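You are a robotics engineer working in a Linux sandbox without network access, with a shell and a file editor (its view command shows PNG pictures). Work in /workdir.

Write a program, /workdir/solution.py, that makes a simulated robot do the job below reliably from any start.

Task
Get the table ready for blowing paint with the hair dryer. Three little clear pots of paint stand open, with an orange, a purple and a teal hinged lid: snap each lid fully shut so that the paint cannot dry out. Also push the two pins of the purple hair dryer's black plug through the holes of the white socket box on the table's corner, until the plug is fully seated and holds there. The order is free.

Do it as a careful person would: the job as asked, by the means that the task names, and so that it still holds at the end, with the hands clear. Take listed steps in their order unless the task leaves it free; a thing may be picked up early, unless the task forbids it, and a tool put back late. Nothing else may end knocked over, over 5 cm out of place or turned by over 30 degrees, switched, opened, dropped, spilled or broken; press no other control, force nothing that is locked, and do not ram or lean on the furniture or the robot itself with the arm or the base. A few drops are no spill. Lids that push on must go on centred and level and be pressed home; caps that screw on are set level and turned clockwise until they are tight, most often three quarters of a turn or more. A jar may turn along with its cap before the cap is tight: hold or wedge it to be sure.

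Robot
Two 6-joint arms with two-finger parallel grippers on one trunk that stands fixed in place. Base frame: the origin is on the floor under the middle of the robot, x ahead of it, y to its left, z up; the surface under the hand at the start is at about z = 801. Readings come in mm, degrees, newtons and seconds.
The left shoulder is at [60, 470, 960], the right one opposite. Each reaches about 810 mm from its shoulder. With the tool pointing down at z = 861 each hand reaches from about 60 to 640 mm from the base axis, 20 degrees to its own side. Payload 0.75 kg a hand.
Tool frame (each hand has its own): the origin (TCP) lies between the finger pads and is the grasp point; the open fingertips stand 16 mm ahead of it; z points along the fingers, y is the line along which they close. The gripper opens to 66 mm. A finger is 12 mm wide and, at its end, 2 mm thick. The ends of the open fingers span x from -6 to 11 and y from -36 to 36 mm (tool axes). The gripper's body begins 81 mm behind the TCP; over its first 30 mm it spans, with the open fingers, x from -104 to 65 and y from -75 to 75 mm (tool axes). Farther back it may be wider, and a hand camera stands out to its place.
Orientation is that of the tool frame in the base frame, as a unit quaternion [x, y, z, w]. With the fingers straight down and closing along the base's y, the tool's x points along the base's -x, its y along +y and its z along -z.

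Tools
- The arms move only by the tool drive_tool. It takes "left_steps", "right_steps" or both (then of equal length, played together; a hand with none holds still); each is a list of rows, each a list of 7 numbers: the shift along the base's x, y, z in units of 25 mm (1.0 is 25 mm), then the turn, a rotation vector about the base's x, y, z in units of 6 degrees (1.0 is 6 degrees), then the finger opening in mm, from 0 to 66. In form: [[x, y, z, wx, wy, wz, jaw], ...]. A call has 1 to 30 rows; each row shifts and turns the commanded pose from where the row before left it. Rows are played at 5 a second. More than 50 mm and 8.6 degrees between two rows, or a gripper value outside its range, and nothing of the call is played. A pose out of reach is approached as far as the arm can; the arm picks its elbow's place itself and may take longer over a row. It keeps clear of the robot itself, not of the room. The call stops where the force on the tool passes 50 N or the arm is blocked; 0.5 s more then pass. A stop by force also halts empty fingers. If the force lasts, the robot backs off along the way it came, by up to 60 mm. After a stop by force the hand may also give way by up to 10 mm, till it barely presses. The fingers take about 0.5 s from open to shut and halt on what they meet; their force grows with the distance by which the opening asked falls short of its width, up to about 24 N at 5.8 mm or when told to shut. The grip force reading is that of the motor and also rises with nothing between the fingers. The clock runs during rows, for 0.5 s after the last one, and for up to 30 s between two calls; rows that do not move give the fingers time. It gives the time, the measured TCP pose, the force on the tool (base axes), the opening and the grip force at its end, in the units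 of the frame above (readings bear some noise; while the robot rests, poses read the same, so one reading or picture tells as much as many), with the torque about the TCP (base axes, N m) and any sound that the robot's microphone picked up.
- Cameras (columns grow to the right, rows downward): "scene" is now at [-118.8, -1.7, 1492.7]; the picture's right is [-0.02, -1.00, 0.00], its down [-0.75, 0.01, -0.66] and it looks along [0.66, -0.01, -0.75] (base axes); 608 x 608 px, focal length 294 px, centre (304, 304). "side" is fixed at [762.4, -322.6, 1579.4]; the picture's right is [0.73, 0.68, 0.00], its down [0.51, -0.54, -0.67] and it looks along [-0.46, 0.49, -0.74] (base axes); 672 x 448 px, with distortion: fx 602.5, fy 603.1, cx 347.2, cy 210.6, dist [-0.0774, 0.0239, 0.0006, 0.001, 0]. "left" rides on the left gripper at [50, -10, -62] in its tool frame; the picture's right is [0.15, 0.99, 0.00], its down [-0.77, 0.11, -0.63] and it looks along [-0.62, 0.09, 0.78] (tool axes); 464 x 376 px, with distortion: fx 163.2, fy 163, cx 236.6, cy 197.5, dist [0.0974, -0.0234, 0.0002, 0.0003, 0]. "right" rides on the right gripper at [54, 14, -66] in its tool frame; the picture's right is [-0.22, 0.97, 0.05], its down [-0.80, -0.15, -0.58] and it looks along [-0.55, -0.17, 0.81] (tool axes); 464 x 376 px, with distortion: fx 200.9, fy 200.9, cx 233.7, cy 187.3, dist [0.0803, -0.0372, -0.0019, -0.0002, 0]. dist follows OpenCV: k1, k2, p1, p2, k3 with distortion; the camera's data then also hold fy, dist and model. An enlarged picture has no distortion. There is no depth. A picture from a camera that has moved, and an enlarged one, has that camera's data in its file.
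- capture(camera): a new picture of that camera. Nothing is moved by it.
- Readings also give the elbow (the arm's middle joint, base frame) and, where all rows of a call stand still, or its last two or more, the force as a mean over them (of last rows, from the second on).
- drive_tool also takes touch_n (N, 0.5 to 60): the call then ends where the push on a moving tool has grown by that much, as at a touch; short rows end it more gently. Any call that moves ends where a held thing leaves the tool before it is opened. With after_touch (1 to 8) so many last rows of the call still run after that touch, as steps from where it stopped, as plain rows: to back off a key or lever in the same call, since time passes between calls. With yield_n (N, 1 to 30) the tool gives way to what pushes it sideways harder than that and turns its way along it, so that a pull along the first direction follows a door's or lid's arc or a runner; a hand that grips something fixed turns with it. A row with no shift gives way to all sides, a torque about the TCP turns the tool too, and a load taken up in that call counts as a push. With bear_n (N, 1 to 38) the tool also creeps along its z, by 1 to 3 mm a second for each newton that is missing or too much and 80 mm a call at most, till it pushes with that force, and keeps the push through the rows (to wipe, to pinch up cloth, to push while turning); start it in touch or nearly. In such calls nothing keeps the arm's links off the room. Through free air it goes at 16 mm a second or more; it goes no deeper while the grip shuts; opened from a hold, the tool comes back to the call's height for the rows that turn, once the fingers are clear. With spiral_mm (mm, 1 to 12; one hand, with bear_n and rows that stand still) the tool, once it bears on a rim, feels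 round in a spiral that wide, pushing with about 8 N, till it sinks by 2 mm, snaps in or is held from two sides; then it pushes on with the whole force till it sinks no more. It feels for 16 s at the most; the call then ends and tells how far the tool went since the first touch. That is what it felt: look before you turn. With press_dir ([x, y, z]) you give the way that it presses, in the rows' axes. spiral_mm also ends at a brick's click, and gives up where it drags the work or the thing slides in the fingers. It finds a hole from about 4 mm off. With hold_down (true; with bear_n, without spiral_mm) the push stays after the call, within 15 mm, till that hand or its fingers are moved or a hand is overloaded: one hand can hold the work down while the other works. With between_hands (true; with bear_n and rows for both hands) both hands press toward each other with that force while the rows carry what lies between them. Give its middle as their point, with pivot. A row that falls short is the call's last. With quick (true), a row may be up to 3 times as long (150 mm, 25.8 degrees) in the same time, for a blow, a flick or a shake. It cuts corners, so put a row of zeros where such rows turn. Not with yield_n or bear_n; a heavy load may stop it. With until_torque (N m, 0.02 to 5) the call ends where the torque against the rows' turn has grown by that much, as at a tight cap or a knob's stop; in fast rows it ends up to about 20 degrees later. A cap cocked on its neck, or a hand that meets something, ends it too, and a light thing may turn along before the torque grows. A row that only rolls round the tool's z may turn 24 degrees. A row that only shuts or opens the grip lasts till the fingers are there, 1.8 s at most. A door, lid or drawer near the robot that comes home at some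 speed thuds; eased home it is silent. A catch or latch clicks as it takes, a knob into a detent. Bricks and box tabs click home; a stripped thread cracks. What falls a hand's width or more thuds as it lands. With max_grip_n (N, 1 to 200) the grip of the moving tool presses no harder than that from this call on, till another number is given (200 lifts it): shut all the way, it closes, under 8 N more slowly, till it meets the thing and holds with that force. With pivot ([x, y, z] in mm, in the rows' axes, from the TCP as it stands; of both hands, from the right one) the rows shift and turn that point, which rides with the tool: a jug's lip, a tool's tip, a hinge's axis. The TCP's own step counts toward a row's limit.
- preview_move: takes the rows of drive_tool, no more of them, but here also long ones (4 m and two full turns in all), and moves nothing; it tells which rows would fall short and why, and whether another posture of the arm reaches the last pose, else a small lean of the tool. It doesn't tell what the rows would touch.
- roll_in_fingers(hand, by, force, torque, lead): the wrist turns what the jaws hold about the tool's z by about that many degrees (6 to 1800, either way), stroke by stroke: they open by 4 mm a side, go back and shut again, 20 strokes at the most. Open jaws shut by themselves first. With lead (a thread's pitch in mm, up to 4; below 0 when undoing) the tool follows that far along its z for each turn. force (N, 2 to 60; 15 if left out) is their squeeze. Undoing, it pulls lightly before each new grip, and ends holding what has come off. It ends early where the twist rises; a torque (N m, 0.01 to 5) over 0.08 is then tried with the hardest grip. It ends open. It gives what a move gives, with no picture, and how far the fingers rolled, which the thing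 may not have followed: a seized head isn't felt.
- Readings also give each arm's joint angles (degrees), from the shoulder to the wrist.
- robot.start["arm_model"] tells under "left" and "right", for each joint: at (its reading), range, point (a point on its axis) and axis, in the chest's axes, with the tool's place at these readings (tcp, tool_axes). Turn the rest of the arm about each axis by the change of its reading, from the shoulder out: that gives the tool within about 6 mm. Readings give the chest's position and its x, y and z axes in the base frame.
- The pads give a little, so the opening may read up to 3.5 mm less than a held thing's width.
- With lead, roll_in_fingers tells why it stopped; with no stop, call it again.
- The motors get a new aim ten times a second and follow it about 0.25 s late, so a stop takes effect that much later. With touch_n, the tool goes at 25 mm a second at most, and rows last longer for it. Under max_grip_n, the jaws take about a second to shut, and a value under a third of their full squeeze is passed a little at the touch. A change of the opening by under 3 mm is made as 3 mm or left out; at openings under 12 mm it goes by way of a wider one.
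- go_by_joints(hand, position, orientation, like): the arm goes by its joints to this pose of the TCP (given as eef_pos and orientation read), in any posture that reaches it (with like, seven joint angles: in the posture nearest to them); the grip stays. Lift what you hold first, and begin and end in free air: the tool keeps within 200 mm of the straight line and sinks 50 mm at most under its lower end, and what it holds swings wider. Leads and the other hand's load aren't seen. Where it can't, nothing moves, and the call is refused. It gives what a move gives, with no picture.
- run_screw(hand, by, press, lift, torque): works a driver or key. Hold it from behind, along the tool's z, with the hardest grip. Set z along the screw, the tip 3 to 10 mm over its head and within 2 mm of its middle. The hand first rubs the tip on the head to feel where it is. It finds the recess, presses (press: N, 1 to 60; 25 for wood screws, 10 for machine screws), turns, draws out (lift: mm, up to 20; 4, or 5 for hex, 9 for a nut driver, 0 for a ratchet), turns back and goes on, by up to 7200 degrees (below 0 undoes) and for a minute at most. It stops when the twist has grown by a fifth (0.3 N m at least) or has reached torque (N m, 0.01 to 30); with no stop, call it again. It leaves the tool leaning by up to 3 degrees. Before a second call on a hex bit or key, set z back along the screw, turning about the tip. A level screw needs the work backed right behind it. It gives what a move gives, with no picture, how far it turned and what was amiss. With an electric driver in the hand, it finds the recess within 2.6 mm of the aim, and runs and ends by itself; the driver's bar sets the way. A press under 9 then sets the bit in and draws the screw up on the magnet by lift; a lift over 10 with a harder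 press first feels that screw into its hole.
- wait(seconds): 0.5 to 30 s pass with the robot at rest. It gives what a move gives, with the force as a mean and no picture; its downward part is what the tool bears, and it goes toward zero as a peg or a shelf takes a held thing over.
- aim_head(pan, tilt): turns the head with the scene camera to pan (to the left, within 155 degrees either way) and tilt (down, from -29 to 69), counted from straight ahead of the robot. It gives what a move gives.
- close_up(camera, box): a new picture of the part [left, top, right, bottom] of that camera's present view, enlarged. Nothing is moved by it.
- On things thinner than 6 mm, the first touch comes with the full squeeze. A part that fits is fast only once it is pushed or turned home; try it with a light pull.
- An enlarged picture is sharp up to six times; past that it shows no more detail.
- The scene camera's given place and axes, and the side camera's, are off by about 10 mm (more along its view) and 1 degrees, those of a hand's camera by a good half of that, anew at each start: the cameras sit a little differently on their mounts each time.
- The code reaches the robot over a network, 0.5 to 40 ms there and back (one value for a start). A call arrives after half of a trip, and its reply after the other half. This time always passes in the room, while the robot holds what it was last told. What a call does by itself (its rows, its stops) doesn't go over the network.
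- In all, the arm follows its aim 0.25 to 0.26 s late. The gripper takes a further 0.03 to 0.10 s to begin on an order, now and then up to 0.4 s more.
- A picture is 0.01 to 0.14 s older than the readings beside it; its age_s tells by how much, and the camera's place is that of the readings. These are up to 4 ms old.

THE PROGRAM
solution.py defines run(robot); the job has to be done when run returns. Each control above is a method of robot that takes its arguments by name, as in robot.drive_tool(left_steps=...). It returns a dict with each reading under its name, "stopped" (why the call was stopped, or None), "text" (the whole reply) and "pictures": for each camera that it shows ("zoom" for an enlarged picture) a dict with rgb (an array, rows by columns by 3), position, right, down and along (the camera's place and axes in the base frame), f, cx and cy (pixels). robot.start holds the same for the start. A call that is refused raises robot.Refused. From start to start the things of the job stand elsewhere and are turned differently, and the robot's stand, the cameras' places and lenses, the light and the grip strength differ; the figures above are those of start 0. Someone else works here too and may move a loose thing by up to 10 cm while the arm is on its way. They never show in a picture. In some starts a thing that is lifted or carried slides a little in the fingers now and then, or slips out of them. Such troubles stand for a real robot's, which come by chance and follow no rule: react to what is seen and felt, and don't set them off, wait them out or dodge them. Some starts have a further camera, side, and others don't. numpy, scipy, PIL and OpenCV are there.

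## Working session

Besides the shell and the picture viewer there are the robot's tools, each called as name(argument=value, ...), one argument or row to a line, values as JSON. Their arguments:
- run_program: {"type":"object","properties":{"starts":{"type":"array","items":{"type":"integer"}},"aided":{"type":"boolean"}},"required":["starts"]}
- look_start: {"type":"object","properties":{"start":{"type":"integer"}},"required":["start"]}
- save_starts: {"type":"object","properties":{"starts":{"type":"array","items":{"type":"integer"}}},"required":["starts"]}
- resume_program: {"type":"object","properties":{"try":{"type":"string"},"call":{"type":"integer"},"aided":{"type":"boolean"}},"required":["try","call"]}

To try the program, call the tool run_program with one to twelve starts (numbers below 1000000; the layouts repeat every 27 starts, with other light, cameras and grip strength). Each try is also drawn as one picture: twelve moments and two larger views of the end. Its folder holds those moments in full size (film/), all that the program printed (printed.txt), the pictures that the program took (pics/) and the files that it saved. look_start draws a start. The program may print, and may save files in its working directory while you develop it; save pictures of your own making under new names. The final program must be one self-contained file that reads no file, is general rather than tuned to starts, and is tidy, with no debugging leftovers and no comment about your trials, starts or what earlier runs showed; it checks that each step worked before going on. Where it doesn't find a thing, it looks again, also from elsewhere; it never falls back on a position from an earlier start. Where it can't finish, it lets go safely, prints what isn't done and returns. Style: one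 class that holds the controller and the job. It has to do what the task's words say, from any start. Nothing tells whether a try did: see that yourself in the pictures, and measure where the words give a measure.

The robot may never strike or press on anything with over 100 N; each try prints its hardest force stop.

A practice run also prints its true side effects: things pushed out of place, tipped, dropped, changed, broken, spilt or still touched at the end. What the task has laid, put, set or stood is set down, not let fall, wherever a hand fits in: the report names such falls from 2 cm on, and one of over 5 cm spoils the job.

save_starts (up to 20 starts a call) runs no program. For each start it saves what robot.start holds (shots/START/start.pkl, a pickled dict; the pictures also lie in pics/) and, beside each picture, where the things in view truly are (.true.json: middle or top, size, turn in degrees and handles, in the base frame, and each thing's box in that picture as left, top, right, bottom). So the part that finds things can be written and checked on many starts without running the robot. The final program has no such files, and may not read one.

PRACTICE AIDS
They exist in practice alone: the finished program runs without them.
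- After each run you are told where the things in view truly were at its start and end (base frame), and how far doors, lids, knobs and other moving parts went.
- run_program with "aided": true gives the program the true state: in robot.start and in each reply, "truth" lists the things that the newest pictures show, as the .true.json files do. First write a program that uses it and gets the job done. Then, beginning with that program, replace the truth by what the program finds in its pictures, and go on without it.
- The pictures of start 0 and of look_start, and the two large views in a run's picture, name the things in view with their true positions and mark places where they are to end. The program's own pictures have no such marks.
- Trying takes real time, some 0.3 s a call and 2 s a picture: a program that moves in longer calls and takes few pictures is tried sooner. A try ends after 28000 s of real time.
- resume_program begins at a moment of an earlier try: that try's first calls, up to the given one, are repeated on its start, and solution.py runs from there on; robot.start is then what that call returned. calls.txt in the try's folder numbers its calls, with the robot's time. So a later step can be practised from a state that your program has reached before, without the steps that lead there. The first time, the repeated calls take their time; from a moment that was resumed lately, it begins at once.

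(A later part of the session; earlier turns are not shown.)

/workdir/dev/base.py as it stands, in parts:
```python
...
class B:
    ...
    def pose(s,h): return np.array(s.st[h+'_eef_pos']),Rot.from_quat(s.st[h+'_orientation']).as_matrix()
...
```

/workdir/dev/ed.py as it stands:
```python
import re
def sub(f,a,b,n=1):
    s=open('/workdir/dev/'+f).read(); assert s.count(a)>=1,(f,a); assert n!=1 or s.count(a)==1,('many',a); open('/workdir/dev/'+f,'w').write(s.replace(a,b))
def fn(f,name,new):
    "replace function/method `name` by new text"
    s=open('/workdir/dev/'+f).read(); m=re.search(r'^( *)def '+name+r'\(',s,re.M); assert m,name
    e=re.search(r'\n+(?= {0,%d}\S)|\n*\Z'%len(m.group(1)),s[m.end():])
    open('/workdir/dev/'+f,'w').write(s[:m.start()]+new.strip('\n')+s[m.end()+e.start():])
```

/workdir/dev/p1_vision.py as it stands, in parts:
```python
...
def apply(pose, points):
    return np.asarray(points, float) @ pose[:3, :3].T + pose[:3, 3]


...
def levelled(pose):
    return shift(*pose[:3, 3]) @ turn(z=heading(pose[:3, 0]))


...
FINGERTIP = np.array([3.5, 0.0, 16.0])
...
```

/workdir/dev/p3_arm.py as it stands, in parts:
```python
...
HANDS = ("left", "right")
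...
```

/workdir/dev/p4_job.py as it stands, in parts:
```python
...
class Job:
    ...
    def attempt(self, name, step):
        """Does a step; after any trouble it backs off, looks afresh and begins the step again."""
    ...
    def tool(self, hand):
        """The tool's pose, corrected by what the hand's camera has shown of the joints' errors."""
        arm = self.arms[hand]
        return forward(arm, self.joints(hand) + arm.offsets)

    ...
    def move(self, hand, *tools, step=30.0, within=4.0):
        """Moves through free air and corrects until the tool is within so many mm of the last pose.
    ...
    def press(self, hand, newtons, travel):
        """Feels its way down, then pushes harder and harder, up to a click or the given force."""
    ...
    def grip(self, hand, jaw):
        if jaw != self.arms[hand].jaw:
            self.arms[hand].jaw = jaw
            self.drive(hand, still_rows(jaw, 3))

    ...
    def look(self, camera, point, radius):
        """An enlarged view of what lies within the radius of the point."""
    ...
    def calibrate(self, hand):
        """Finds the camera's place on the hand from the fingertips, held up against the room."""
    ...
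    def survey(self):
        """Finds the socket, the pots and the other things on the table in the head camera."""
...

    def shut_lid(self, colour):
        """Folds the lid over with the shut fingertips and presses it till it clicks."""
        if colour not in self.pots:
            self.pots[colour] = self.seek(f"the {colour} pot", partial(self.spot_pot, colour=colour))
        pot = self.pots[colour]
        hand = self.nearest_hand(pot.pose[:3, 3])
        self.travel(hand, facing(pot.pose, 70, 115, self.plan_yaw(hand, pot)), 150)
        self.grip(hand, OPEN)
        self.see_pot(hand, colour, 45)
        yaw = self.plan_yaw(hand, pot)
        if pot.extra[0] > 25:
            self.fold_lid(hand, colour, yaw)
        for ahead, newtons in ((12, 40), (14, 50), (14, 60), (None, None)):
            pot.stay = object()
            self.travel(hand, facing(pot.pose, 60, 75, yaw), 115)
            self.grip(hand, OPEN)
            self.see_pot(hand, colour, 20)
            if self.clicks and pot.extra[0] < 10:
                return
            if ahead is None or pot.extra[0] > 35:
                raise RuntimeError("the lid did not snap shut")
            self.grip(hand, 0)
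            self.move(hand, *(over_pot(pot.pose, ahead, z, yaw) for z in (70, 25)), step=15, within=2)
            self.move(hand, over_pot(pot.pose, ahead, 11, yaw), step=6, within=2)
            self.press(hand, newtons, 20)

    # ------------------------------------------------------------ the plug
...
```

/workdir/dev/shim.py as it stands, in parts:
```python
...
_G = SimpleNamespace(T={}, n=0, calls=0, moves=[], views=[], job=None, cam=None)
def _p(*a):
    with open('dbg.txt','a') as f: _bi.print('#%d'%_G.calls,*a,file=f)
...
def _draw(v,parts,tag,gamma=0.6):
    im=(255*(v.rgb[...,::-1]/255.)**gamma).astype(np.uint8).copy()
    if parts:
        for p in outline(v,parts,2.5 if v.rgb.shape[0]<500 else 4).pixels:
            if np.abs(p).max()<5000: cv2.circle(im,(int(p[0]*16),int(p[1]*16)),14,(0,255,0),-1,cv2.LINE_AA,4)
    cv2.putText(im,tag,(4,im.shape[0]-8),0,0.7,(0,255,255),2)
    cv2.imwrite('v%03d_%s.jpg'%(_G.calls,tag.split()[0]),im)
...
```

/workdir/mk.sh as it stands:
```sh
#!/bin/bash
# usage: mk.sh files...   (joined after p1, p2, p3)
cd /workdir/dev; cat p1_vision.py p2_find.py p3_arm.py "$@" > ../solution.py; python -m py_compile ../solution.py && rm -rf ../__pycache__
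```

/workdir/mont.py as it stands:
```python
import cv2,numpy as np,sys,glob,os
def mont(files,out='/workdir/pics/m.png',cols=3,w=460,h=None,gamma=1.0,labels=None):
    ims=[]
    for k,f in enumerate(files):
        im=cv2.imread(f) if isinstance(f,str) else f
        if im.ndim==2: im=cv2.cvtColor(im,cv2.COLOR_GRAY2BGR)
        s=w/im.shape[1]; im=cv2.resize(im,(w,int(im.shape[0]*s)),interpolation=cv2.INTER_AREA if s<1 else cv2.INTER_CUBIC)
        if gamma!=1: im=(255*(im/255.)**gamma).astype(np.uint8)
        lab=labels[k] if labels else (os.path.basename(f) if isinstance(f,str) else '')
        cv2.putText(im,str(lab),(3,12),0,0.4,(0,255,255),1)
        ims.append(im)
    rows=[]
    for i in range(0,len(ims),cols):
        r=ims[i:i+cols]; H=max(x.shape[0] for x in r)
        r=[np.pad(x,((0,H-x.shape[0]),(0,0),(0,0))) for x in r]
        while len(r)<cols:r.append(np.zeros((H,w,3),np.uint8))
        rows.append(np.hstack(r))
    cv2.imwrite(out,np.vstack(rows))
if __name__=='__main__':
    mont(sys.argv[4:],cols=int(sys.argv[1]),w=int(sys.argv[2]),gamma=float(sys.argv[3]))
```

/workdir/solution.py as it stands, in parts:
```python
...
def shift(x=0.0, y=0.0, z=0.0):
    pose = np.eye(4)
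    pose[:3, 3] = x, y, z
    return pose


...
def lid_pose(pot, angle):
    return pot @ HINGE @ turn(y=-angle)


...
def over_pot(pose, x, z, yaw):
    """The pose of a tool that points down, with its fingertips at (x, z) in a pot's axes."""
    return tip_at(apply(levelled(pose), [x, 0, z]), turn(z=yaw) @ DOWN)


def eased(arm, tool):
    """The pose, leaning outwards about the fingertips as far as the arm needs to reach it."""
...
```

```bash
cd /workdir && sed -n 285,336p dev/p4_job.py; cat dev/shim.py; cat dev/p3_arm.py
```

```text
        for point in sorted(points, key=lambda point: norm(point - middle)):
            if all(norm(point - other) > 15 for other in tried):
                tried.append(point)
                fits.append(examine(point))
                if fits[-1].score > 0.58 or len(fits) == 12:
                    break
        return best_of(fits) if best_of(fits).score > 0.4 else None

    def spot_socket(self, camera, wide):
        def examine(point):
            view = self.look(camera, point, 100)
            return find_socket(view, upright([point], range(0, 90, 6)), 40, 1)

        masks = [white(wide, dimmest) for dimmest in (0.95, 0.8, 0.6)]
        return self.spot(wide, masks, SOCKET_HEIGHT, (1500, 25000), examine)

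    def spot_pot(self, camera, wide, colour):
        def examine(point):
            view, guesses = self.look(camera, point, 110), []
            for angle in (0, 20, 40, 60, 75, 90, 100, 110, 125):
                lid = apply(lid_pose(shift(z=POT_HEIGHT), angle), [30, 0, 0])
                there = on_level(view, project(view, point), self.table + lid[2])
                guesses += [(pose @ shift(*[0, 0, POT_HEIGHT] - lid), angle)
                            for pose in upright([there], range(0, 360, 10))]
            return find_pot(view, colour, guesses, 30, 1)

        low, high, palest = LID_HUES[colour]
        masks = [coloured(wide, (low, high, factor * palest)) for factor in (2, 1)]
        return self.spot(wide, masks, 65, (60, 6000), examine)

    def lookouts(self, point):
        """Yields cameras that overlook the point: the fixed ones, then a hand's from three sides."""
        for camera in ("scene", "side"):
            if camera in self.lenses:
                self.withdraw()
                yield camera
        hand = self.nearest_hand(point)
        for x, y in ((0, 0), (60, 130), (60, -130)):
            above = [point[0] + x, point[1] + y, self.table + TRAVEL_HEIGHT]
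            self.travel(hand, tip_at(above, DOWN), TRAVEL_HEIGHT)
            yield hand

    def seek(self, name, spot):
        """Looks for a thing from one lookout after the other."""
        for y in (200, -200):
            point = np.array([450, y, self.table])
            for camera in self.lookouts(point):
                found = spot(camera, self.look(camera, point, 280))
                if found:
                    return found
        raise RuntimeError(f"{name} was not found")



# ---- practice shim
import time as _time, pickle as _pickle, traceback as _tb, sys as _sys, builtins as _bi
np.set_printoptions(precision=1, suppress=True, linewidth=200)
_G = SimpleNamespace(T={}, n=0, calls=0, moves=[], views=[], job=None, cam=None)
def _p(*a):
    with open('dbg.txt','a') as f: _bi.print('#%d'%_G.calls,*a,file=f)
def print(*a): _p('>>',*a); _bi.print(*a) if a[0].startswith('NOT') else 0
class _Robot:
    def __init__(s, r): s.r=r; s.start=r.start; s.Refused=r.Refused; s._t(r.start)
    def _t(s, r):
        for t in r.get('truth', None) or []: _G.T[t['name']]=t
        return r
    def __getattr__(s, n):
        def f(**k):
            _G.calls+=1; r=s._t(getattr(s.r,n)(**k)); _G.cam=k.get('camera',_G.cam)
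            x=[l for l in r['text'].split('\n') if 'heard' in l]
            if r['stopped'] or x: _p('   !!',n,r['stopped'],x)
            return r
        return f
def _draw(v,parts,tag,gamma=0.6):
    im=(255*(v.rgb[...,::-1]/255.)**gamma).astype(np.uint8).copy()
    if parts:
        for p in outline(v,parts,2.5 if v.rgb.shape[0]<500 else 4).pixels:
            if np.abs(p).max()<5000: cv2.circle(im,(int(p[0]*16),int(p[1]*16)),14,(0,255,0),-1,cv2.LINE_AA,4)
    cv2.putText(im,tag,(4,im.shape[0]-8),0,0.7,(0,255,255),2)
    cv2.imwrite('v%03d_%s.jpg'%(_G.calls,tag.split()[0]),im)
def _true(n):
    if n in LID_HUES and n+' pot lid' in _G.T:
        t=_G.T[n+' pot lid']; a=t['axis']; return shift(*t['pivot'])@turn(z=np.degrees(np.arctan2(a[0],-a[1])))@inv(HINGE),t['now']
    if n=='socket' and 'table socket' in _G.T: t=_G.T['table socket']; return shift(*t['centre'])@shift(z=11)@turn(z=t['yaw']),0
    if n=='plug' and 'hair dryer plug' in _G.T: t=_G.T['hair dryer plug']; return shift(*t['centre'])@shift(z=9.5)@turn(z=t['yaw']),t['tilt']
def _wrapfind(name,parts):
    g=globals()['find_'+name]
    def f(view,*a,**k):
        t0=_time.process_time(); r=g(view,*a,**k); n=a[0] if name=='pot' else name; T=_true(n)
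        _draw(view,parts(r,*a) if r.score else None,'%s %.2f'%(n,r.score))
        _p(n,_G.cam,'%.2f'%r.score,r.pose[:3,3],'yaw %.1f tilt %.1f'%(heading(r.pose[:3,0]),tilt(r.pose)),getattr(r,'extra',''),*(('ERR',(r.pose-T[0])[:3,3],turn_between(T[0],r.pose),T[1]) if T else ()),'%.1fs'%(_time.process_time()-t0))
        _G.views.append(dict(call=_G.calls,name=name,cam=_G.cam,f=view.f,centre=view.centre,pose=view.pose,cast=_G.job.casts[_G.cam],blockers=view.blockers,png=cv2.imencode('.png',view.rgb)[1],a=tuple(x if not isinstance(x,list) or len(x)<300 else x[:15] for x in a),k=k,r=dict(vars(r)),T=T))
        return r
    globals()['find_'+name]=f
_wrapfind('fingers',lambda r,w:finger_parts(r.pose,w,FINGER_ENDS)); _wrapfind('socket',lambda r,*a:socket_parts(r.pose))
_wrapfind('pot',lambda r,*a:pot_parts(r.pose,*r.extra)); _wrapfind('plug',lambda r,*a:plug_parts(r.pose))
_follow=Job.follow
def _f(j,h,tools,step=30.,push=0.,**k):
    arm=j.arms[h]; play=arm.play.copy(); q0=j.joints(h); r=_follow(j,h,tools,step,push,**k); by=_sys._getframe(1).f_code.co_name
    e=apply(j.tool(h),FINGERTIP)-apply(tools[-1],FINGERTIP); _G.moves.append((_G.calls,h,by,q0,j.joints(h),play,(arm.slack,r),e))
    if by!='move':
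        x=''
        if 0:
            j.look('scene',apply(j.tool(h),FINGERTIP),300); j.look(h,apply(j.tool(h),FINGERTIP),60); x=[(_G.T.get(c+'-lidded pot',{}).get('tilt'),_G.T.get(c+' pot lid',{}).get('now')) for c in LID_HUES]
        _p('  ',by,'push',push,'miss',e,'F',np.array(j.state[h+'_wrist_force']),'lean %.0f'%(180-tilt(j.tool(h))),'depth %.1f'%j.pin_depth(h) if j.held is not None else '',x)
    return r
Job.follow=_f
_held=Job.see_held_plug
def _h(j,h,*a):
    r=_held(j,h,*a); _p('   held',j.held[:3,3],turn_between(turn(z=-90)@DOWN,j.held),'open',j.state[h+'_opening']); return r
Job.see_held_plug=_h
_gap=Job.plug_gap
def _g(j,h):
    r=_gap(j,h); _p('   gap %.1f'%r); return r
Job.plug_gap=_g
def run(robot):
    try:
        _G.job=Job(_Robot(robot)); globals().get('_main',Job.run)(_G.job)
    finally: _pickle.dump((_G.moves,_G.views),open('log.pkl','wb'))


# ---------------------------------------------------------------- arms

HANDS = ("left", "right")
DOWN = turn(y=180)
OPEN = 66

# Joints: waist, shoulder, elbow, forearm roll, wrist pitch, wrist roll.
JOINT_LOW = np.array([-170, -30, 28, -150, 12, -173])
JOINT_HIGH = np.array([170, 79, 160, 150, 123, 173])
JOINT_PLAY = np.array([0.25, 1.1, 0.5, 0.05, 0.3, 0.25])    # the lead that friction asks for
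JOINT_GIVE = np.array([1.0, 0.24, 0.25, 3.0, 1.4, 3.0])     # the lead for each N m
JOINT_DOUBT = np.array([1.0, 1.0, 1.5, 2.5, 3.0, 3.0])      # how far a reading may be off
SHOULDER_ONLY = np.eye(6)[1]

# Points on the underside of the gripper's body and of its camera.
BODY_POINTS = np.array([*product(np.linspace(-104, 65, 9), np.linspace(-75, 75, 9), [-81]),
                        *product([40, 65], [-25, 0, 25], [-54])])


def describe_arm(start, hand):
    model = start["arm_model"][hand]
    shoulder, elbow, wrist = np.array(model["point"])[[1, 3, 5]]
    return SimpleNamespace(
        shoulder=start["chest position"] + shoulder @ start["chest axes"],
        links=norm(np.diff([shoulder, elbow, wrist, model["tcp"]], axis=0), axis=1),
        play=JOINT_PLAY,        # for each joint: the lead of its aim at which it begins to move,
        slack=np.zeros(6),      # how much of that is taken up, from -1 to 1,
        offsets=np.zeros(6),    # and its true angle less its reading
        aim=None,               # the commanded pose, while the tool may be held off it
        jaw=OPEN, sightings=[])


def forward(arm, q):
    upper, fore, hand = arm.links
    return (shift(*arm.shoulder) @ turn(z=q[0]) @ turn(y=q[1]) @ shift(z=upper) @ turn(y=q[2])
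            @ shift(z=fore) @ turn(z=q[3]) @ turn(y=q[4]) @ turn(z=q[5]) @ shift(z=hand))


def inverse(arm, tool):
    upper, fore, hand = arm.links
    wrist = apply(tool, [0, 0, -hand]) - arm.shoulder
    bend = np.arccos(np.clip((wrist @ wrist - upper ** 2 - fore ** 2) / (2 * upper * fore), -1, 1))
    lean = (np.arctan2(norm(wrist[:2]), wrist[2])
            - np.arctan2(fore * np.sin(bend), upper + fore * np.cos(bend)))
    waist, lean, bend = heading(wrist), np.degrees(lean), np.degrees(bend)
    rest = inv(turn(z=waist) @ turn(y=lean + bend)) @ tool
    return np.array([waist, lean, bend,
                     heading(rest[:2, 2]), tilt(rest), heading(rest[2, :2] * [-1, 1])])


def overreach(arm, tool):
    """By how many degrees the joints would have to leave their ranges for this pose."""
    joints = inverse(arm, tool) - arm.offsets
    return abs(joints - joints.clip(JOINT_LOW, JOINT_HIGH)).sum()


def tip_at(point, orientation):
    """The pose of the tool whose shut fingertips are at the point."""
    return placed(orientation, point) @ shift(*-FINGERTIP)


def facing(pose, back, up, yaw):
    """The pose of a tool that points down, with its fingertips short of a thing and above it."""
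    return tip_at(pose[:3, 3] + apply(turn(z=yaw), [-back, 0, up]), turn(z=yaw) @ DOWN)


def over_pot(pose, x, z, yaw):
    """The pose of a tool that points down, with its fingertips at (x, z) in a pot's axes."""
    return tip_at(apply(levelled(pose), [x, 0, z]), turn(z=yaw) @ DOWN)


def eased(arm, tool):
    """The pose, leaning outwards about the fingertips as far as the arm needs to reach it."""
    tip = apply(tool, FINGERTIP)
    axis = unit(np.cross(tip - arm.shoulder, [0, 0, 1]))
    for lean in range(0, 60, 2):
        leaning = tip_at(tip, turn(*lean * axis) @ tool)
        _, shoulder, elbow, _, pitch, _ = inverse(arm, leaning) - arm.offsets
        if shoulder <= JOINT_HIGH[1] and elbow >= JOINT_LOW[2] and pitch <= JOINT_HIGH[4]:
            break
    return leaning


def straight_path(arm, start, end, step):
    """Joint angles, row by row, that take the tool along a straight line."""
    first, last = forward(arm, start)[:3, 3], forward(arm, end)[:3, 3]
    count = int(max(norm(last - first) / step, abs(end - start).max() / 6)) + 1
    return [inverse(arm, placed(forward(arm, joints), point)) for joints, point
            in zip(np.linspace(start, end, count + 1)[1:], np.linspace(first, last, count + 1)[1:])]


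def lead_for_push(arm, joints, newtons):
    """How far each joint's aim must lead it for the fingertips to push straight down."""
    heights = np.array([apply(forward(arm, joints + arm.offsets + step), FINGERTIP)[2]
                        for step in np.eye(7, 6)])
    return JOINT_GIVE * newtons * np.degrees(heights[6] - heights[:6]) / 1000


def aim_for(arm, joints, push=0.0):
    """The pose to command for the arm to stand at these angles and push down so hard."""
    lead = arm.slack * arm.play + lead_for_push(arm, joints, push)
    here, onward = forward(arm, joints), forward(arm, joints + lead / 100)
    return nudged(here, 100 * np.append((onward - here)[:3, 3], turn_between(here, onward)))


def rows_between(start, end, jaw):
    move, twist = end[:3, 3] - start[:3, 3], turn_between(start, end)
    count = int(max(norm(move) / 49, norm(twist) / 8.4)) + 1
    return [[*(move / 25 / count).tolist(), *(twist / 6 / count).tolist(), float(jaw)]] * count


def still_rows(jaw, count):
    return [[0.0] * 6 + [float(jaw)]] * count


def finger_points(tool, opening):
    return np.concatenate([apply(pose, np.linspace(part.corners[:4], part.corners[4:], 10))
                           for part, pose in finger_parts(tool, opening)]).reshape(-1, 3)


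def gap(points, parts):
    """About how far the nearest of the points is from the placed solids."""
    return min(((apply(inv(pose), points) @ part.faces[:, :3].T + part.faces[:, 3]).max(1).min()
                - part.radius for part, pose in parts if part.faces is not None), default=np.inf)


def fit_offsets(arm):
    """The joints' errors that best let things at rest stand level and look still from all sides."""
    def misfit(offsets):
        stays = {}
        for stay, joints, seen, doubt in arm.sightings[-12:]:
            stays.setdefault(stay, []).append((forward(arm, joints + offsets) @ seen, doubt))
        misses = [offsets / JOINT_DOUBT]
        for poses, doubts in (zip(*entries) for entries in stays.values()):
            level = turn(z=heading(poses[0][:3, 0]))
            values = np.array([[*pose[:3, 3], *turn_between(level, pose)] for pose in poses])
            mean = np.average(values, 0, np.power(doubts, -2)) * [1, 1, 1, 0, 0, 1]
            misses.append(((values - mean) / doubts).ravel())
        return np.concatenate(misses)

    return least_squares(misfit, arm.offsets, loss="soft_l1", f_scale=2).x
```

```bash
cd /workdir && cut -c1-260 runs/016_start7/dbg.txt | sed -n 1,75p
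```

```text
#2 fingers left 0.68 [-2.   4.3  7.1] yaw -0.1 tilt 0.8 [] 0.5s
#4 fingers right 0.73 [ 9.2 -2.   0.1] yaw -0.2 tilt 1.6 [] 0.8s
#6 socket scene 0.10 [392.8   1.  828.3] yaw 7.8 tilt 0.9 [] ERR [ 42.8 245.  -24.7] [ -0.9   0.2 -81.2] 0 0.6s
#7 socket scene 0.77 [ 355.5 -253.7  866.2] yaw 89.3 tilt 0.6 [] ERR [ 5.5 -9.7 13.2] [-0.5 -0.1  0.3] 0 0.6s
#8 orange scene 0.74 [490.9  94.3 871.4] yaw -44.0 tilt 0.7 [100.9] ERR [ -9.3 -16.1  23.4] [-0.1  0.7  0.2] 100.0 1.7s
#9 teal scene 0.72 [481.3 193.7 858.4] yaw 29.8 tilt 0.9 [99.8] ERR [  3.  -14.4  10.4] [-0.9 -0.1  0.4] 100.0 1.3s
#10 purple scene 0.74 [603.  160.3 868.2] yaw 21.4 tilt 1.7 [111.6] ERR [ -8.9 -15.6  20.2] [-1.   1.4 -0.3] 108.6 1.7s
#11    follow push 0.0 miss [-2.  -1.5 -9.6] F [ 21.3 -19.6   6.8] lean 1  
#12    follow push 0.0 miss [ 3.   1.2 -1.9] F [-2.7  1.9 -9.4] lean 0  
#13 orange left 0.81 [489.7 111.9 849.9] yaw -42.2 tilt 3.5 [99.1] ERR [-10.4   1.5   1.9] [-2.4  2.5  2. ] 100.0 1.3s
#14    follow push 0.0 miss [-2.1  1.3 -1.8] F [-4.6  3.3  0.7] lean 0  
#15 orange left 0.85 [505.6 125.8 851.3] yaw -41.9 tilt 1.0 [100.3] ERR [ 5.4 15.4  3.3] [0.3 0.9 2.3] 100.0 0.5s
#17    follow push 0.0 miss [-2.3  1.6  3.5] F [ 5.3 -3.3  6.5] lean 0  
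#18    follow push 0.0 miss [-1.9  1.2 -1.1] F [-18.6  14.   -2.9] lean 0  
#19    follow push 0.0 miss [ 0.7 -2.6 -4.1] F [-24.5  20.2  -1.9] lean 2  
#20    follow push 0.0 miss [0.8 1.9 4. ] F [ 9.1 -6.3 -2.4] lean 0  
#21    follow push 0.0 miss [ 1.6 -1.6 -0.7] F [ 5.3 -3.5  7.7] lean 1  
#23 orange left 0.77 [507.4 123.2 853. ] yaw -44.0 tilt 2.6 [7.7] ERR [ 7.3 12.8  5. ] [0.5 2.6 0.2] 7.1 0.5s
#25    follow push 0.0 miss [0.7 3.1 1.8] F [-23.3  17.2  -3.6] lean 4  
#26    follow push 0.0 miss [-0.1 -2.7  2. ] F [ 5.9 -3.5  2.9] lean 4  
#27    follow push 0.0 miss [ 1.2 -0.4  0.3] F [ 20.4 -17.1   2.7] lean 4  
#28    follow push 0.0 miss [-1.6  2.3 -4.9] F [ 7.5 -6.1  6.4] lean 3  
#29    follow push 0.0 miss [ 1.8 -1.8  7.3] F [-24.5  19.1  -4.5] lean 5  
#30    follow push 0.0 miss [-0.6 -0.4 -5.7] F [12.9 -9.9  5.1] lean 4  
#31    follow push 0.0 miss [-0.7 -0.2 -0.9] F [-25.8  19.2  -4.8] lean 4  
#32    follow push 4 miss [-1.9  1.4 -6.3] F [-15.7  13.    1.4] lean 3  
#33    follow push 4 miss [-0.5  0.5  1.1] F [ 9.4 -8.3 10.9] lean 3  
#34    follow push 13 miss [-1.  -0.   0.2] F [ 18.5 -14.5  21.8] lean 4  
#35 3.2 [481.0, 128.0, 849.0] {'name': 'orange-lidded pot', 'centre': [501.0, 109.0, 828.0], 'size': [48.0, 47.0, 40.0], 'yaw': 46.0, 'tilt': 1, 'foot_top_z': [807.0, 849.0]}
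#36    follow push 22 miss [-0.6  0.8  1. ] F [ 8.5 -7.2 27.4] lean 3  
#37 3.1 [481.0, 128.0, 849.0] {'name': 'orange-lidded pot', 'centre': [501.0, 110.0, 828.0], 'size': [48.0, 47.0, 40.0], 'yaw': 46.0, 'tilt': 1, 'foot_top_z': [807.0, 848.0]}
#38    follow push 30 miss [-0.7  0.9  0.8] F [ 6.1 -4.6 34.7] lean 3  
#39 3.0 [481.0, 128.0, 849.0] {'name': 'orange-lidded pot', 'centre': [501.0, 110.0, 828.0], 'size': [48.0, 47.0, 40.0], 'yaw': 46.0, 'tilt': 1, 'foot_top_z': [807.0, 848.0]}
#40    follow push 40 miss [-0.9  1.   0.7] F [-2.7  3.  40.7] lean 3  
#41 2.7 [481.0, 128.0, 849.0] {'name': 'orange-lidded pot', 'centre': [501.0, 110.0, 828.0], 'size': [48.0, 47.0, 40.0], 'yaw': 46.0, 'tilt': 1, 'foot_top_z': [807.0, 848.0]}
#42    follow push 1 miss [-0.  -0.5  1. ] F [ 15.7 -12.2  12.5] lean 4  
#43 3.6 [481.0, 128.0, 849.0] {'name': 'orange-lidded pot', 'centre': [501.0, 110.0, 828.0], 'size': [48.0, 47.0, 40.0], 'yaw': 46.0, 'tilt': 1, 'foot_top_z': [807.0, 849.0]}
#44    follow push 0.0 miss [ 1.9 -1.1  5. ] F [ 19.5 -14.1   1.9] lean 0  
#45    follow push 0.0 miss [-0.3  0.2 -0.4] F [ 22.  -17.6   4.1] lean 0  
#47 orange left 0.75 [509.3 122.8 856.3] yaw -43.5 tilt 2.3 [4.] ERR [ 9.1 12.4  8.3] [0.  2.3 0.7] 3.9 0.5s
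#49    follow push 0.0 miss [ 0.   2.7 -3.7] F [ 5.9 -3.7  5.9] lean 6  
#50    follow push 0.0 miss [-1.9 -0.7 -2.2] F [-19.7  16.9  -2.5] lean 6  
#51    follow push 0.0 miss [ 1.8 -0.1  3.1] F [-10.5   6.9  -7.8] lean 6  
#52    follow push 0.0 miss [-0.2 -0.1 -2.7] F [ 29.3 -20.1   1.9] lean 6  
#53    follow push 0.0 miss [-1.6  0.7  2.9] F [-15.4  11.7   0.1] lean 4  
#54    follow push 0.0 miss [ 0.9 -0.2 -1.8] F [-28.1  20.9  -3.5] lean 4  
#55    follow push 0.0 miss [ 0.8 -0.1  0.4] F [11.2 -8.7 -5.2] lean 4  
#56    follow push 4 miss [-2.8  1.6 -5.7] F [-0.8  0.3  3.8] lean 3  
#57    follow push 4 miss [-1.3  0.2 -2.2] F [11.8 -9.7  5.9] lean 4  
#58    follow push 4 miss [-0.  -0.9  1.1] F [12.3 -8.8 12.3] lean 4  
#59    follow push 13 miss [-1.2 -1.6  0.7] F [10.9 -8.4 15. ] lean 4  
#60 2.6 [475.0, 133.0, 849.0] {'name': 'orange-lidded pot', 'centre': [494.0, 114.0, 828.0], 'size': [48.0, 47.0, 40.0], 'yaw': 45.0, 'tilt': 1, 'foot_top_z': [807.0, 848.0]}
#61    follow push 22 miss [-1.6 -1.5 -0.8] F [ 8.7 -8.9 25.4] lean 4  
#62 0.8 [474.0, 134.0, 849.0] {'name': 'orange-lidded pot', 'centre': [493.0, 115.0, 828.0], 'size': [48.0, 47.0, 40.0], 'yaw': 45.0, 'tilt': 1, 'foot_top_z': [807.0, 848.0]}
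#63    !! drive_tool None ['heard: click']
#63    follow push 30 miss [-1.7 -0.9  0.2] F [12.2 -9.7 34. ] lean 4  
#64 -0.0 [474.0, 134.0, 849.0] {'name': 'orange-lidded pot', 'centre': [493.0, 116.0, 828.0], 'size': [48.0, 47.0, 40.0], 'yaw': 45.0, 'tilt': 1, 'foot_top_z': [807.0, 848.0]}
#65    follow push 1 miss [-0.2 -0.4  0.3] F [ 23.9 -16.4  12.8] lean 5  
#66 -0.0 [474.0, 134.0, 849.0] {'name': 'orange-lidded pot', 'centre': [493.0, 116.0, 828.0], 'size': [48.0, 47.0, 40.0], 'yaw': 45.0, 'tilt': 1, 'foot_top_z': [807.0, 849.0]}
#67    follow push 0.0 miss [-0.2  1.3  4.3] F [ 20.5 -15.2   1.7] lean 0  
#68    follow push 0.0 miss [-0.2  0.1 -3.8] F [-19.5  17.   -4.6] lean 0  
#70 orange left 0.76 [503.6 129.  857.8] yaw -44.2 tilt 1.9 [0.5] ERR [11.6 12.7  9.8] [0.6 1.8 0.4] -0.0 0.4s
#70 >> Done: orange.
#71    follow push 0.0 miss [ 4.5 -2.6 -0.5] F [-28.8  18.5 -11.7] lean 10  
#72    follow push 0.0 miss [-0.1  0.2  1. ] F [ 30.2 -20.3   8.2] lean 10  
#73 purple left 0.80 [626.7 192.4 861.2] yaw 23.2 tilt 0.9 [111.1] ERR [14.9 16.5 13.2] [-0.7  0.6  1.5] 108.6 1.0s
#74    follow push 0.0 miss [-2.3 -0.1 -1.9] F [-28.6  17.3  -7.8] lean 10  
#75 purple left 0.85 [627.  191.2 864.7] yaw 22.0 tilt 1.6 [108.8] ERR [15.2 15.3 16.7] [ 0.2 -1.6  0.3] 108.6 0.5s
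#77    follow push 0.0 miss [-1.1  1.5  0.6] F [-23.7  14.4  -2.6] lean 6  
#78    follow push 0.0 miss [-0.8  0.2 -4.2] F [-17.6   7.4   1.7] lean 18  
#79    follow push 0.0 miss [ 1.4 -1.9  7.1] F [-7.   3.8 -9.5] lean 9  
#80    follow push 0.0 miss [-0.4 -0.2  0.7] F [13.7 -8.4  1.3] lean 8  
#82 purple left 0.81 [625.5 192.1 859.3] yaw 22.1 tilt 1.3 [11.2] ERR [12.5 15.8 11.3] [0.1 1.3 1.7] 10.4 0.5s
#84    follow push 0.0 miss [ -2.7   1.9 -10.9] F [ 8.3 -4.4  5.9] lean 19  
#85    follow push 0.0 miss [ 4.4 -1.7 13.4] F [ 9.7 -3.6 -4.3] lean 21  
```

```bash
cd /workdir && ls runs/016_start7/ | head -80; python mont.py 3 520 0.8 runs/016_start7/v035_press.jpg runs/016_start7/v041_press.jpg runs/016_start7/v043_press.jpg runs/016_start7/v060_press.jpg runs/016_start7/v062_press.jpg runs/016_start7/v064_press.jpg
```

```text
calls.txt
dbg.txt
film
film.png
log.pkl
pics
printed.txt
solution.py
v002_fingers.jpg
v004_fingers.jpg
v006_socket.jpg
v007_socket.jpg
v008_orange.jpg
v009_teal.jpg
v010_purple.jpg
v013_orange.jpg
v015_orange.jpg
v023_orange.jpg
v035_press.jpg
v037_press.jpg
v039_press.jpg
v041_press.jpg
v043_press.jpg
v047_orange.jpg
v060_press.jpg
v062_press.jpg
v064_press.jpg
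v066_press.jpg
v070_orange.jpg
v073_purple.jpg
v075_purple.jpg
v082_purple.jpg
v092_press.jpg
v094_press.jpg
v096_press.jpg
v100_purple.jpg
v110_press.jpg
v112_press.jpg
v114_press.jpg
v121_purple.jpg
```

View /workdir/pics/m.png

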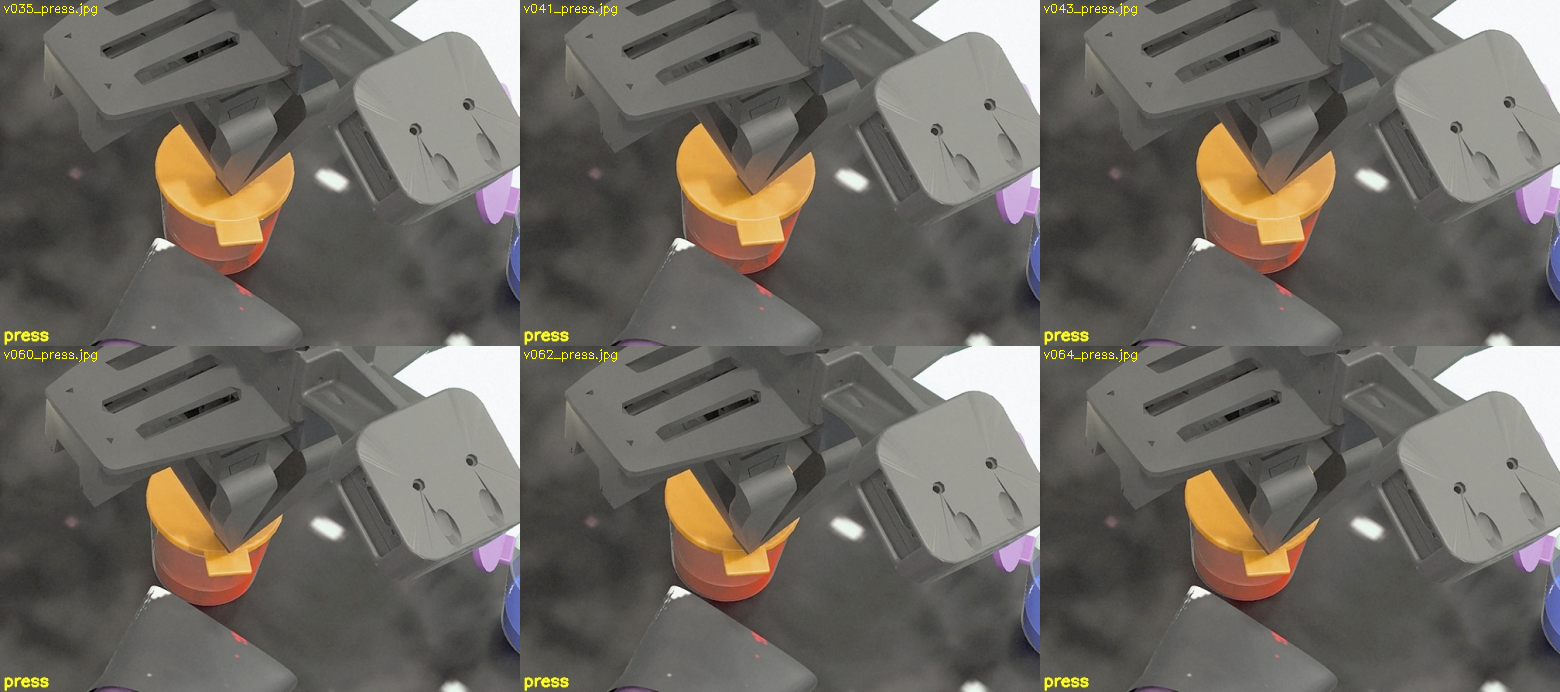

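```bash
cd /workdir && sed -n 48,60p runs/016_start7/calls.txt | cut -c1-400; cat > dev/x3.py <<'E'
def _main(j):
    for hand in HANDS: j.calibrate(hand)
    j.survey()
    fo=j.follow
    def follow(hand,tools,step=30.,push=0.):
        r=fo(hand,tools,step,push)
        tip=apply(inv(levelled(j.pots[c].pose)),apply(j.tool(hand),FINGERTIP))
        if tip[2]<40:
            v=j.look('side',j.pots[c].pose[:3,3]+[0,0,-10],60); _draw(v,None,'press',0.8)
            t=_G.T[c+'-lidded pot']; _p('      tip',tip,_G.T[c+' pot lid']['now'],_G.T[c+' pot lid']['pivot'],t['centre'],t['tilt'])
        return r
    j.follow=follow
    for c in ('orange',): j.attempt(c,partial(j.shut_lid,c))
E
./mk.sh p4_job.py shim.py x3.py
```

```text
48 61.2 s drive_tool
49 63.6 s drive_tool
50 64.5 s drive_tool
51 65.5 s drive_tool
52 66.4 s drive_tool
53 67.5 s drive_tool
54 68.5 s drive_tool
55 69.4 s drive_tool
56 70.5 s drive_tool
57 71.4 s drive_tool
58 72.3 s drive_tool
59 73.3 s drive_tool
60 73.3 s close_up
```

run_program(
  starts=[7],
  aided=true,
)

```text
start 7: the program ran to its end; ended at 58 s after 57 calls; force stops 0; side effects: none; picture: runs/017_start7/film.png
truly, at the start (base frame, mm): orange pot lid middle [477.0, 133.0, 877.0], turned to 100.0 degrees (shut 0.0, open 130.0); purple pot lid middle [578.0, 163.0, 876.0], turned to 108.6 degrees (shut 0.0, open 130.0); teal pot lid middle [450.0, 192.0, 877.0], turned to 100.0 degrees (shut 0.0, open 130.0); hair dryer plug middle [455.0, -187.0, 829.0], turned -123.0 degrees; table socket middle [350.0, -244.0, 842.0], turned 89.0 degrees; timer dial middle [357.0, 24.0, 856.0], turned to 0.0 degrees (shut 0.0, open 355.0); bottle cap middle [422.0, 398.0, 956.0], turned 139.0 degrees; kitchen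 timer middle [357.0, 24.0, 825.0], turned 58.0 degrees; teal-lidded pot middle [479.0, 208.0, 828.0], turned 120.0 degrees; red paint bottle middle [422.0, 398.0, 884.0], turned 139.0 degrees; hair dryer middle [609.0, -17.0, 831.0], turned 97.0 degrees; orange-lidded pot middle [500.0, 110.0, 828.0], turned 46.0 degrees; hair dryer cord middle [544.0, -178.0, 812.0]; hair dryer switch middle [633.0, -68.0, 856.0], slid to -0.0 (shut 0.0, open 16.0); purple-lidded pot middle [612.0, 176.0, 828.0], turned 112.0 degrees; bottle cap middle [355.0, 552.0, 956.0], turned 128.0 degrees
truly, at the end (base frame, mm): orange pot lid middle [493.0, 115.0, 850.0], turned to -0.0 degrees (shut 0.0, open 130.0); purple pot lid middle [578.0, 163.0, 876.0], turned to 108.6 degrees (shut 0.0, open 130.0); teal pot lid middle [450.0, 192.0, 877.0], turned to 100.0 degrees (shut 0.0, open 130.0); hair dryer plug middle [455.0, -187.0, 829.0], turned -123.0 degrees; table socket middle [350.0, -244.0, 842.0], turned 89.0 degrees; orange-lidded pot middle [492.0, 116.0, 828.0], turned 46.0 degrees; teal-lidded pot middle [479.0, 208.0, 828.0], turned 120.0 degrees; timer dial middle [357.0, 24.0, 856.0], turned to 0.0 degrees (shut 0.0, open 355.0); kitchen timer middle [357.0, 24.0, 825.0], turned 58.0 degrees; purple-lidded pot middle [612.0, 176.0, 828.0], turned 112.0 degrees; hair dryer middle [609.0, -17.0, 831.0], turned 97.0 degrees; bottle cap middle [422.0, 398.0, 956.0], turned 139.0 degrees; red paint bottle middle [422.0, 398.0, 884.0], turned 139.0 degrees; hair dryer switch middle [633.0, -68.0, 856.0], slid to -0.0 (shut 0.0, open 16.0); hair dryer cord middle [544.0, -178.0, 812.0]; tall clear cup middle [855.0, 101.0, 861.0], turned 138.0 degrees
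truly, parts that move: orange pot lid turns from 0 (shut) to 130 (open) degrees: 100 at the start, -0 to 100 on the way, -0 at the end; purple pot lid turns from 0 (shut) to 130 (open) degrees: 108.6 at the start, 108.6 to 108.6 on the way, 108.6 at the end; teal pot lid turns from 0 (shut) to 130 (open) degrees: 100 at the start, 100 to 100 on the way, 100 at the end; timer dial turns from 0 (shut) to 355 (open) degrees: 0 at the start, 0 to 0 on the way, 0 at the end; hair dryer switch slides from 0 (shut) to 16 (open) mm: -0 at the start, -0 to -0 on the way, -0 at the end
```

```bash
cd /workdir && cut -c1-200 runs/017_start7/dbg.txt | sed -n 8,80p
```

```text
#11    follow push 0.0 miss [-2.2 -1.7 -9.1] F [ 20.8 -19.1   6.8] lean 1  
#12    follow push 0.0 miss [ 2.   1.8 -2.2] F [ -3.2   2.4 -10.2] lean 1  
#13 orange left 0.80 [490.1 112.  848.9] yaw -42.4 tilt 3.5 [98.8] ERR [-10.    1.6   0.9] [-2.6  2.4  1.8] 100.0 1.3s
#14    follow push 0.0 miss [-0.8  0.9 -2.9] F [ 3.3 -4.6  5.1] lean 0  
#15 orange left 0.84 [504.9 126.9 850.8] yaw -41.7 tilt 1.5 [100.6] ERR [ 4.7 16.5  2.8] [0.6 1.3 2.5] 100.0 0.5s
#17    follow push 0.0 miss [-3.7 -0.3  4.5] F [ 5.1 -3.4  7.3] lean 0  
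#18       tip [-64.1  -2.7  37.9] 100.0 [481.0, 129.0, 849.0] [500.0, 110.0, 828.0] 0
#19    follow push 0.0 miss [-0.8  1.8 -1.2] F [-17.7  13.3  -2.7] lean 0  
#20       tip [-63.4   0.7  32.2] 100.0 [481.0, 129.0, 849.0] [500.0, 110.0, 828.0] 0
#21    follow push 0.0 miss [ 0.4 -0.3 -4.2] F [-24.8  19.4  -2.4] lean 2  
#22       tip [10.5  0.   6.8] 8.2 [481.0, 129.0, 849.0] [500.0, 110.0, 828.0] 0
#23    follow push 0.0 miss [1.4 0.5 3.8] F [11.2 -8.6 -2.1] lean 0  
#24    follow push 0.0 miss [ 0.9 -1.7  1.1] F [-5.5  5.   1.6] lean 1  
#26 orange left 0.76 [507.9 123.7 854. ] yaw -43.7 tilt 2.4 [8.8] ERR [ 7.7 13.3  6. ] [0.6 2.3 0.5] 8.1 0.4s
#28    follow push 0.0 miss [ 0.7  2.6 -2.3] F [-26.7  19.   -4.6] lean 3  
#29       tip [10.7  2.4 22.7] 8.1 [481.0, 129.0, 849.0] [500.0, 110.0, 828.0] 0
#30    follow push 0.0 miss [-0.3 -1.  -4. ] F [ 29.2 -22.1   1.5] lean 4  
#31       tip [12.5 -0.9 21. ] 8.1 [481.0, 129.0, 849.0] [500.0, 110.0, 828.0] 0
#32    follow push 0.0 miss [ 0.1 -0.5  1.7] F [-6.9  4.5 -8.8] lean 4  
#33       tip [12.4 -0.3 26.7] 8.1 [481.0, 129.0, 849.0] [500.0, 110.0, 828.0] 0
#34    follow push 0.0 miss [-0.9  1.2 -3.2] F [-1.3  0.5  0.2] lean 4  
#35       tip [10.5  0.2  7.8] 8.1 [481.0, 129.0, 849.0] [500.0, 110.0, 828.0] 0
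#36    follow push 0.0 miss [-0.1  0.5  1.2] F [-20.7  16.2  -3.1] lean 4  
#37       tip [11.6  0.3 12.2] 8.1 [481.0, 129.0, 849.0] [500.0, 110.0, 828.0] 0
#38    follow push 4 miss [-0.7 -0.1 -2.2] F [ 5.3 -6.3  5.4] lean 4  
#39       tip [11.2 -0.3  9. ] 8.1 [481.0, 129.0, 849.0] [500.0, 110.0, 828.0] 0
#40    follow push 4 miss [-0.9  0.1 -2.3] F [ 7.  -5.7  5.6] lean 4  
#41       tip [10.9 -0.3  5.7] 7.4 [481.0, 129.0, 849.0] [500.0, 110.0, 828.0] 0
#42    follow push 4 miss [-0.9  0.1 -1.8] F [ 9.2 -8.9 10.2] lean 4  
#43       tip [10.9 -0.3  2.9] 3.8 [481.0, 129.0, 849.0] [500.0, 110.0, 828.0] 0
#44    follow push 4 miss [ 0.  -1.6  0.9] F [ 12.9 -10.6  12.2] lean 4  
#45       tip [12.7 -0.8  2.8] 3.8 [480.0, 129.0, 849.0] [499.0, 110.0, 828.0] 0
#46    follow push 13 miss [-0.8 -1.7  0.4] F [ 5.2 -3.6 31.1] lean 4  
#47       tip [12.1 -1.5  2.2] 3.3 [476.0, 133.0, 849.0] [496.0, 115.0, 828.0] 1
#48    follow push 22 miss [-1.7 -2.3  0.7] F [ 8.2 -6.7 25.3] lean 4  
#49       tip [11.9 -2.6  2. ] 1.9 [473.0, 135.0, 849.0] [492.0, 116.0, 828.0] 1
#50    !! drive_tool None ['heard: click']
#50    follow push 30 miss [-2.3 -2.  -0.5] F [-15.3  10.5  26.9] lean 4  
#51       tip [11.4 -2.8  0.5] 0.2 [472.0, 135.0, 849.0] [492.0, 117.0, 828.0] 1
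#52    follow push 1 miss [ 0.2 -0.3 -0.1] F [ 7.3 -5.5  7. ] lean 4  
#53       tip [11.7 -2.8  0.4] -0.0 [473.0, 135.0, 849.0] [492.0, 117.0, 828.0] 1
#54    follow push 0.0 miss [ 2.8 -1.6  6.1] F [ 21.3 -16.5   3.1] lean 1  
#55    follow push 0.0 miss [-0.7  0.8  0.4] F [ 8.5 -6.5  5.8] lean 0  
#57 orange left 0.76 [501.9 129.7 857.3] yaw -44.1 tilt 2.2 [0.9] ERR [ 9.7 13.4  9.3] [0.4 2.2 0.1] -0.0 0.4s
#57 >> Done: orange.
```

```bash
cd /workdir && python - <<'E'
import sys; sys.path.insert(0,'dev')
from ed import *
f='dev/p4_job.py'
sub(f,'''    def shut_lid(self, colour):
''','''    def press_lid(self, hand, pot, yaw, newtons):
        """Presses with the fingertips' lower corner, far from the hinge but over the pot's base."""
        tool = eased(self.arms[hand], over_pot(pot.pose, 14, 0, yaw))
        slope = tool[:3, 0] @ lid_pose(levelled(pot.pose), 3)[:3, 2]
        tool = tool @ shift(x=4.5 * np.tanh(15 * slope))
        self.grip(hand, 0)
        self.move(hand, shift(z=70) @ tool, shift(z=25) @ tool, step=15, within=2)
        self.move(hand, shift(z=11) @ tool, step=6, within=2)
        self.press(hand, newtons, 17)

    def shut_lid(self, colour):
''')
sub(f,'''        for ahead, newtons in ((12, 40), (14, 50), (14, 60), (None, None)):''','''        for newtons in (40, 50, 60, None):''')
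sub(f,'''            if ahead is None or pot.extra[0] > 35:
                raise RuntimeError("the lid did not snap shut")
            self.grip(hand, 0)
            self.move(hand, *(over_pot(pot.pose, ahead, z, yaw) for z in (70, 25)), step=15, within=2)
            self.move(hand, over_pot(pot.pose, ahead, 11, yaw), step=6, within=2)
            self.press(hand, newtons, 20)
''','''            if newtons is None or pot.extra[0] > 35:
                raise RuntimeError("the lid did not snap shut")
            self.press_lid(hand, pot, yaw, newtons)
''')
E
./mk.sh p4_job.py shim.py; grep -c _main solution.py; cat dev/rs.py
```

```text
1
"summary of runs: rs.py NNN"
import sys,glob,re,pickle,numpy as np
np.set_printoptions(precision=2,suppress=True,linewidth=200)
for r in sorted(glob.glob(f'/workdir/runs/{sys.argv[1]}*'),key=lambda s:(s.split('/')[-1][:3],int(re.findall(r'start(\d+)',s)[0]))):
    L=open(r+'/dbg.txt').read().split('\n'); o=[]
    for i,l in enumerate(L):
        if '!!' in l:
            m=re.search(r'F \[(.*?)\]',L[i+1]); w=re.search(r"heard: (.*?)'",l)
            o.append((w.group(1) if w else 'STOP'+l.split()[0])+('@%.0f'%float(m.group(1).split()[2]) if m and 'press' in L[i+1] else l.split()[0]))
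        if '>>' in l: o.append('OK' if 'Done' in l else '\n      '+l.replace('>> Trouble in ','').replace('shutting the ','').replace('seating the ',''))
    sc=lambda pat:[float(l.split()[3]) for l in L if re.match(r'#\d+ '+pat,l)] or [0]
    print(r.split('/')[-1],'pot%.2f sock%.2f plug%.2f scene%.2f/%d fing%.2f'%(min(sc('(teal|orange|purple) (left|right)')),min(sc('socket (left|right)')),min(sc('plug (left|right)')),max(sc('plug scene')),len(sc('plug scene')),min(sc('fingers'))),'ins',[float(l.split('depth')[1].split()[0]) for l in L if 'insert_plug' in l],' '.join(o))Traceback (most recent call last):
  File "<stdin>", line 4, in <module>
  File "/workdir/dev/ed.py", line 3, in sub
    s=open('/workdir/dev/'+f).read(); assert s.count(a)>=1,(f,a); assert n!=1 or s.count(a)==1,('many',a); open('/workdir/dev/'+f,'w').write(s.replace(a,b))
      ~~~~^^^^^^^^^^^^^^^^^^^
FileNotFoundError: [Errno 2] No such file or directory: '/workdir/dev/dev/p4_job.py'
```

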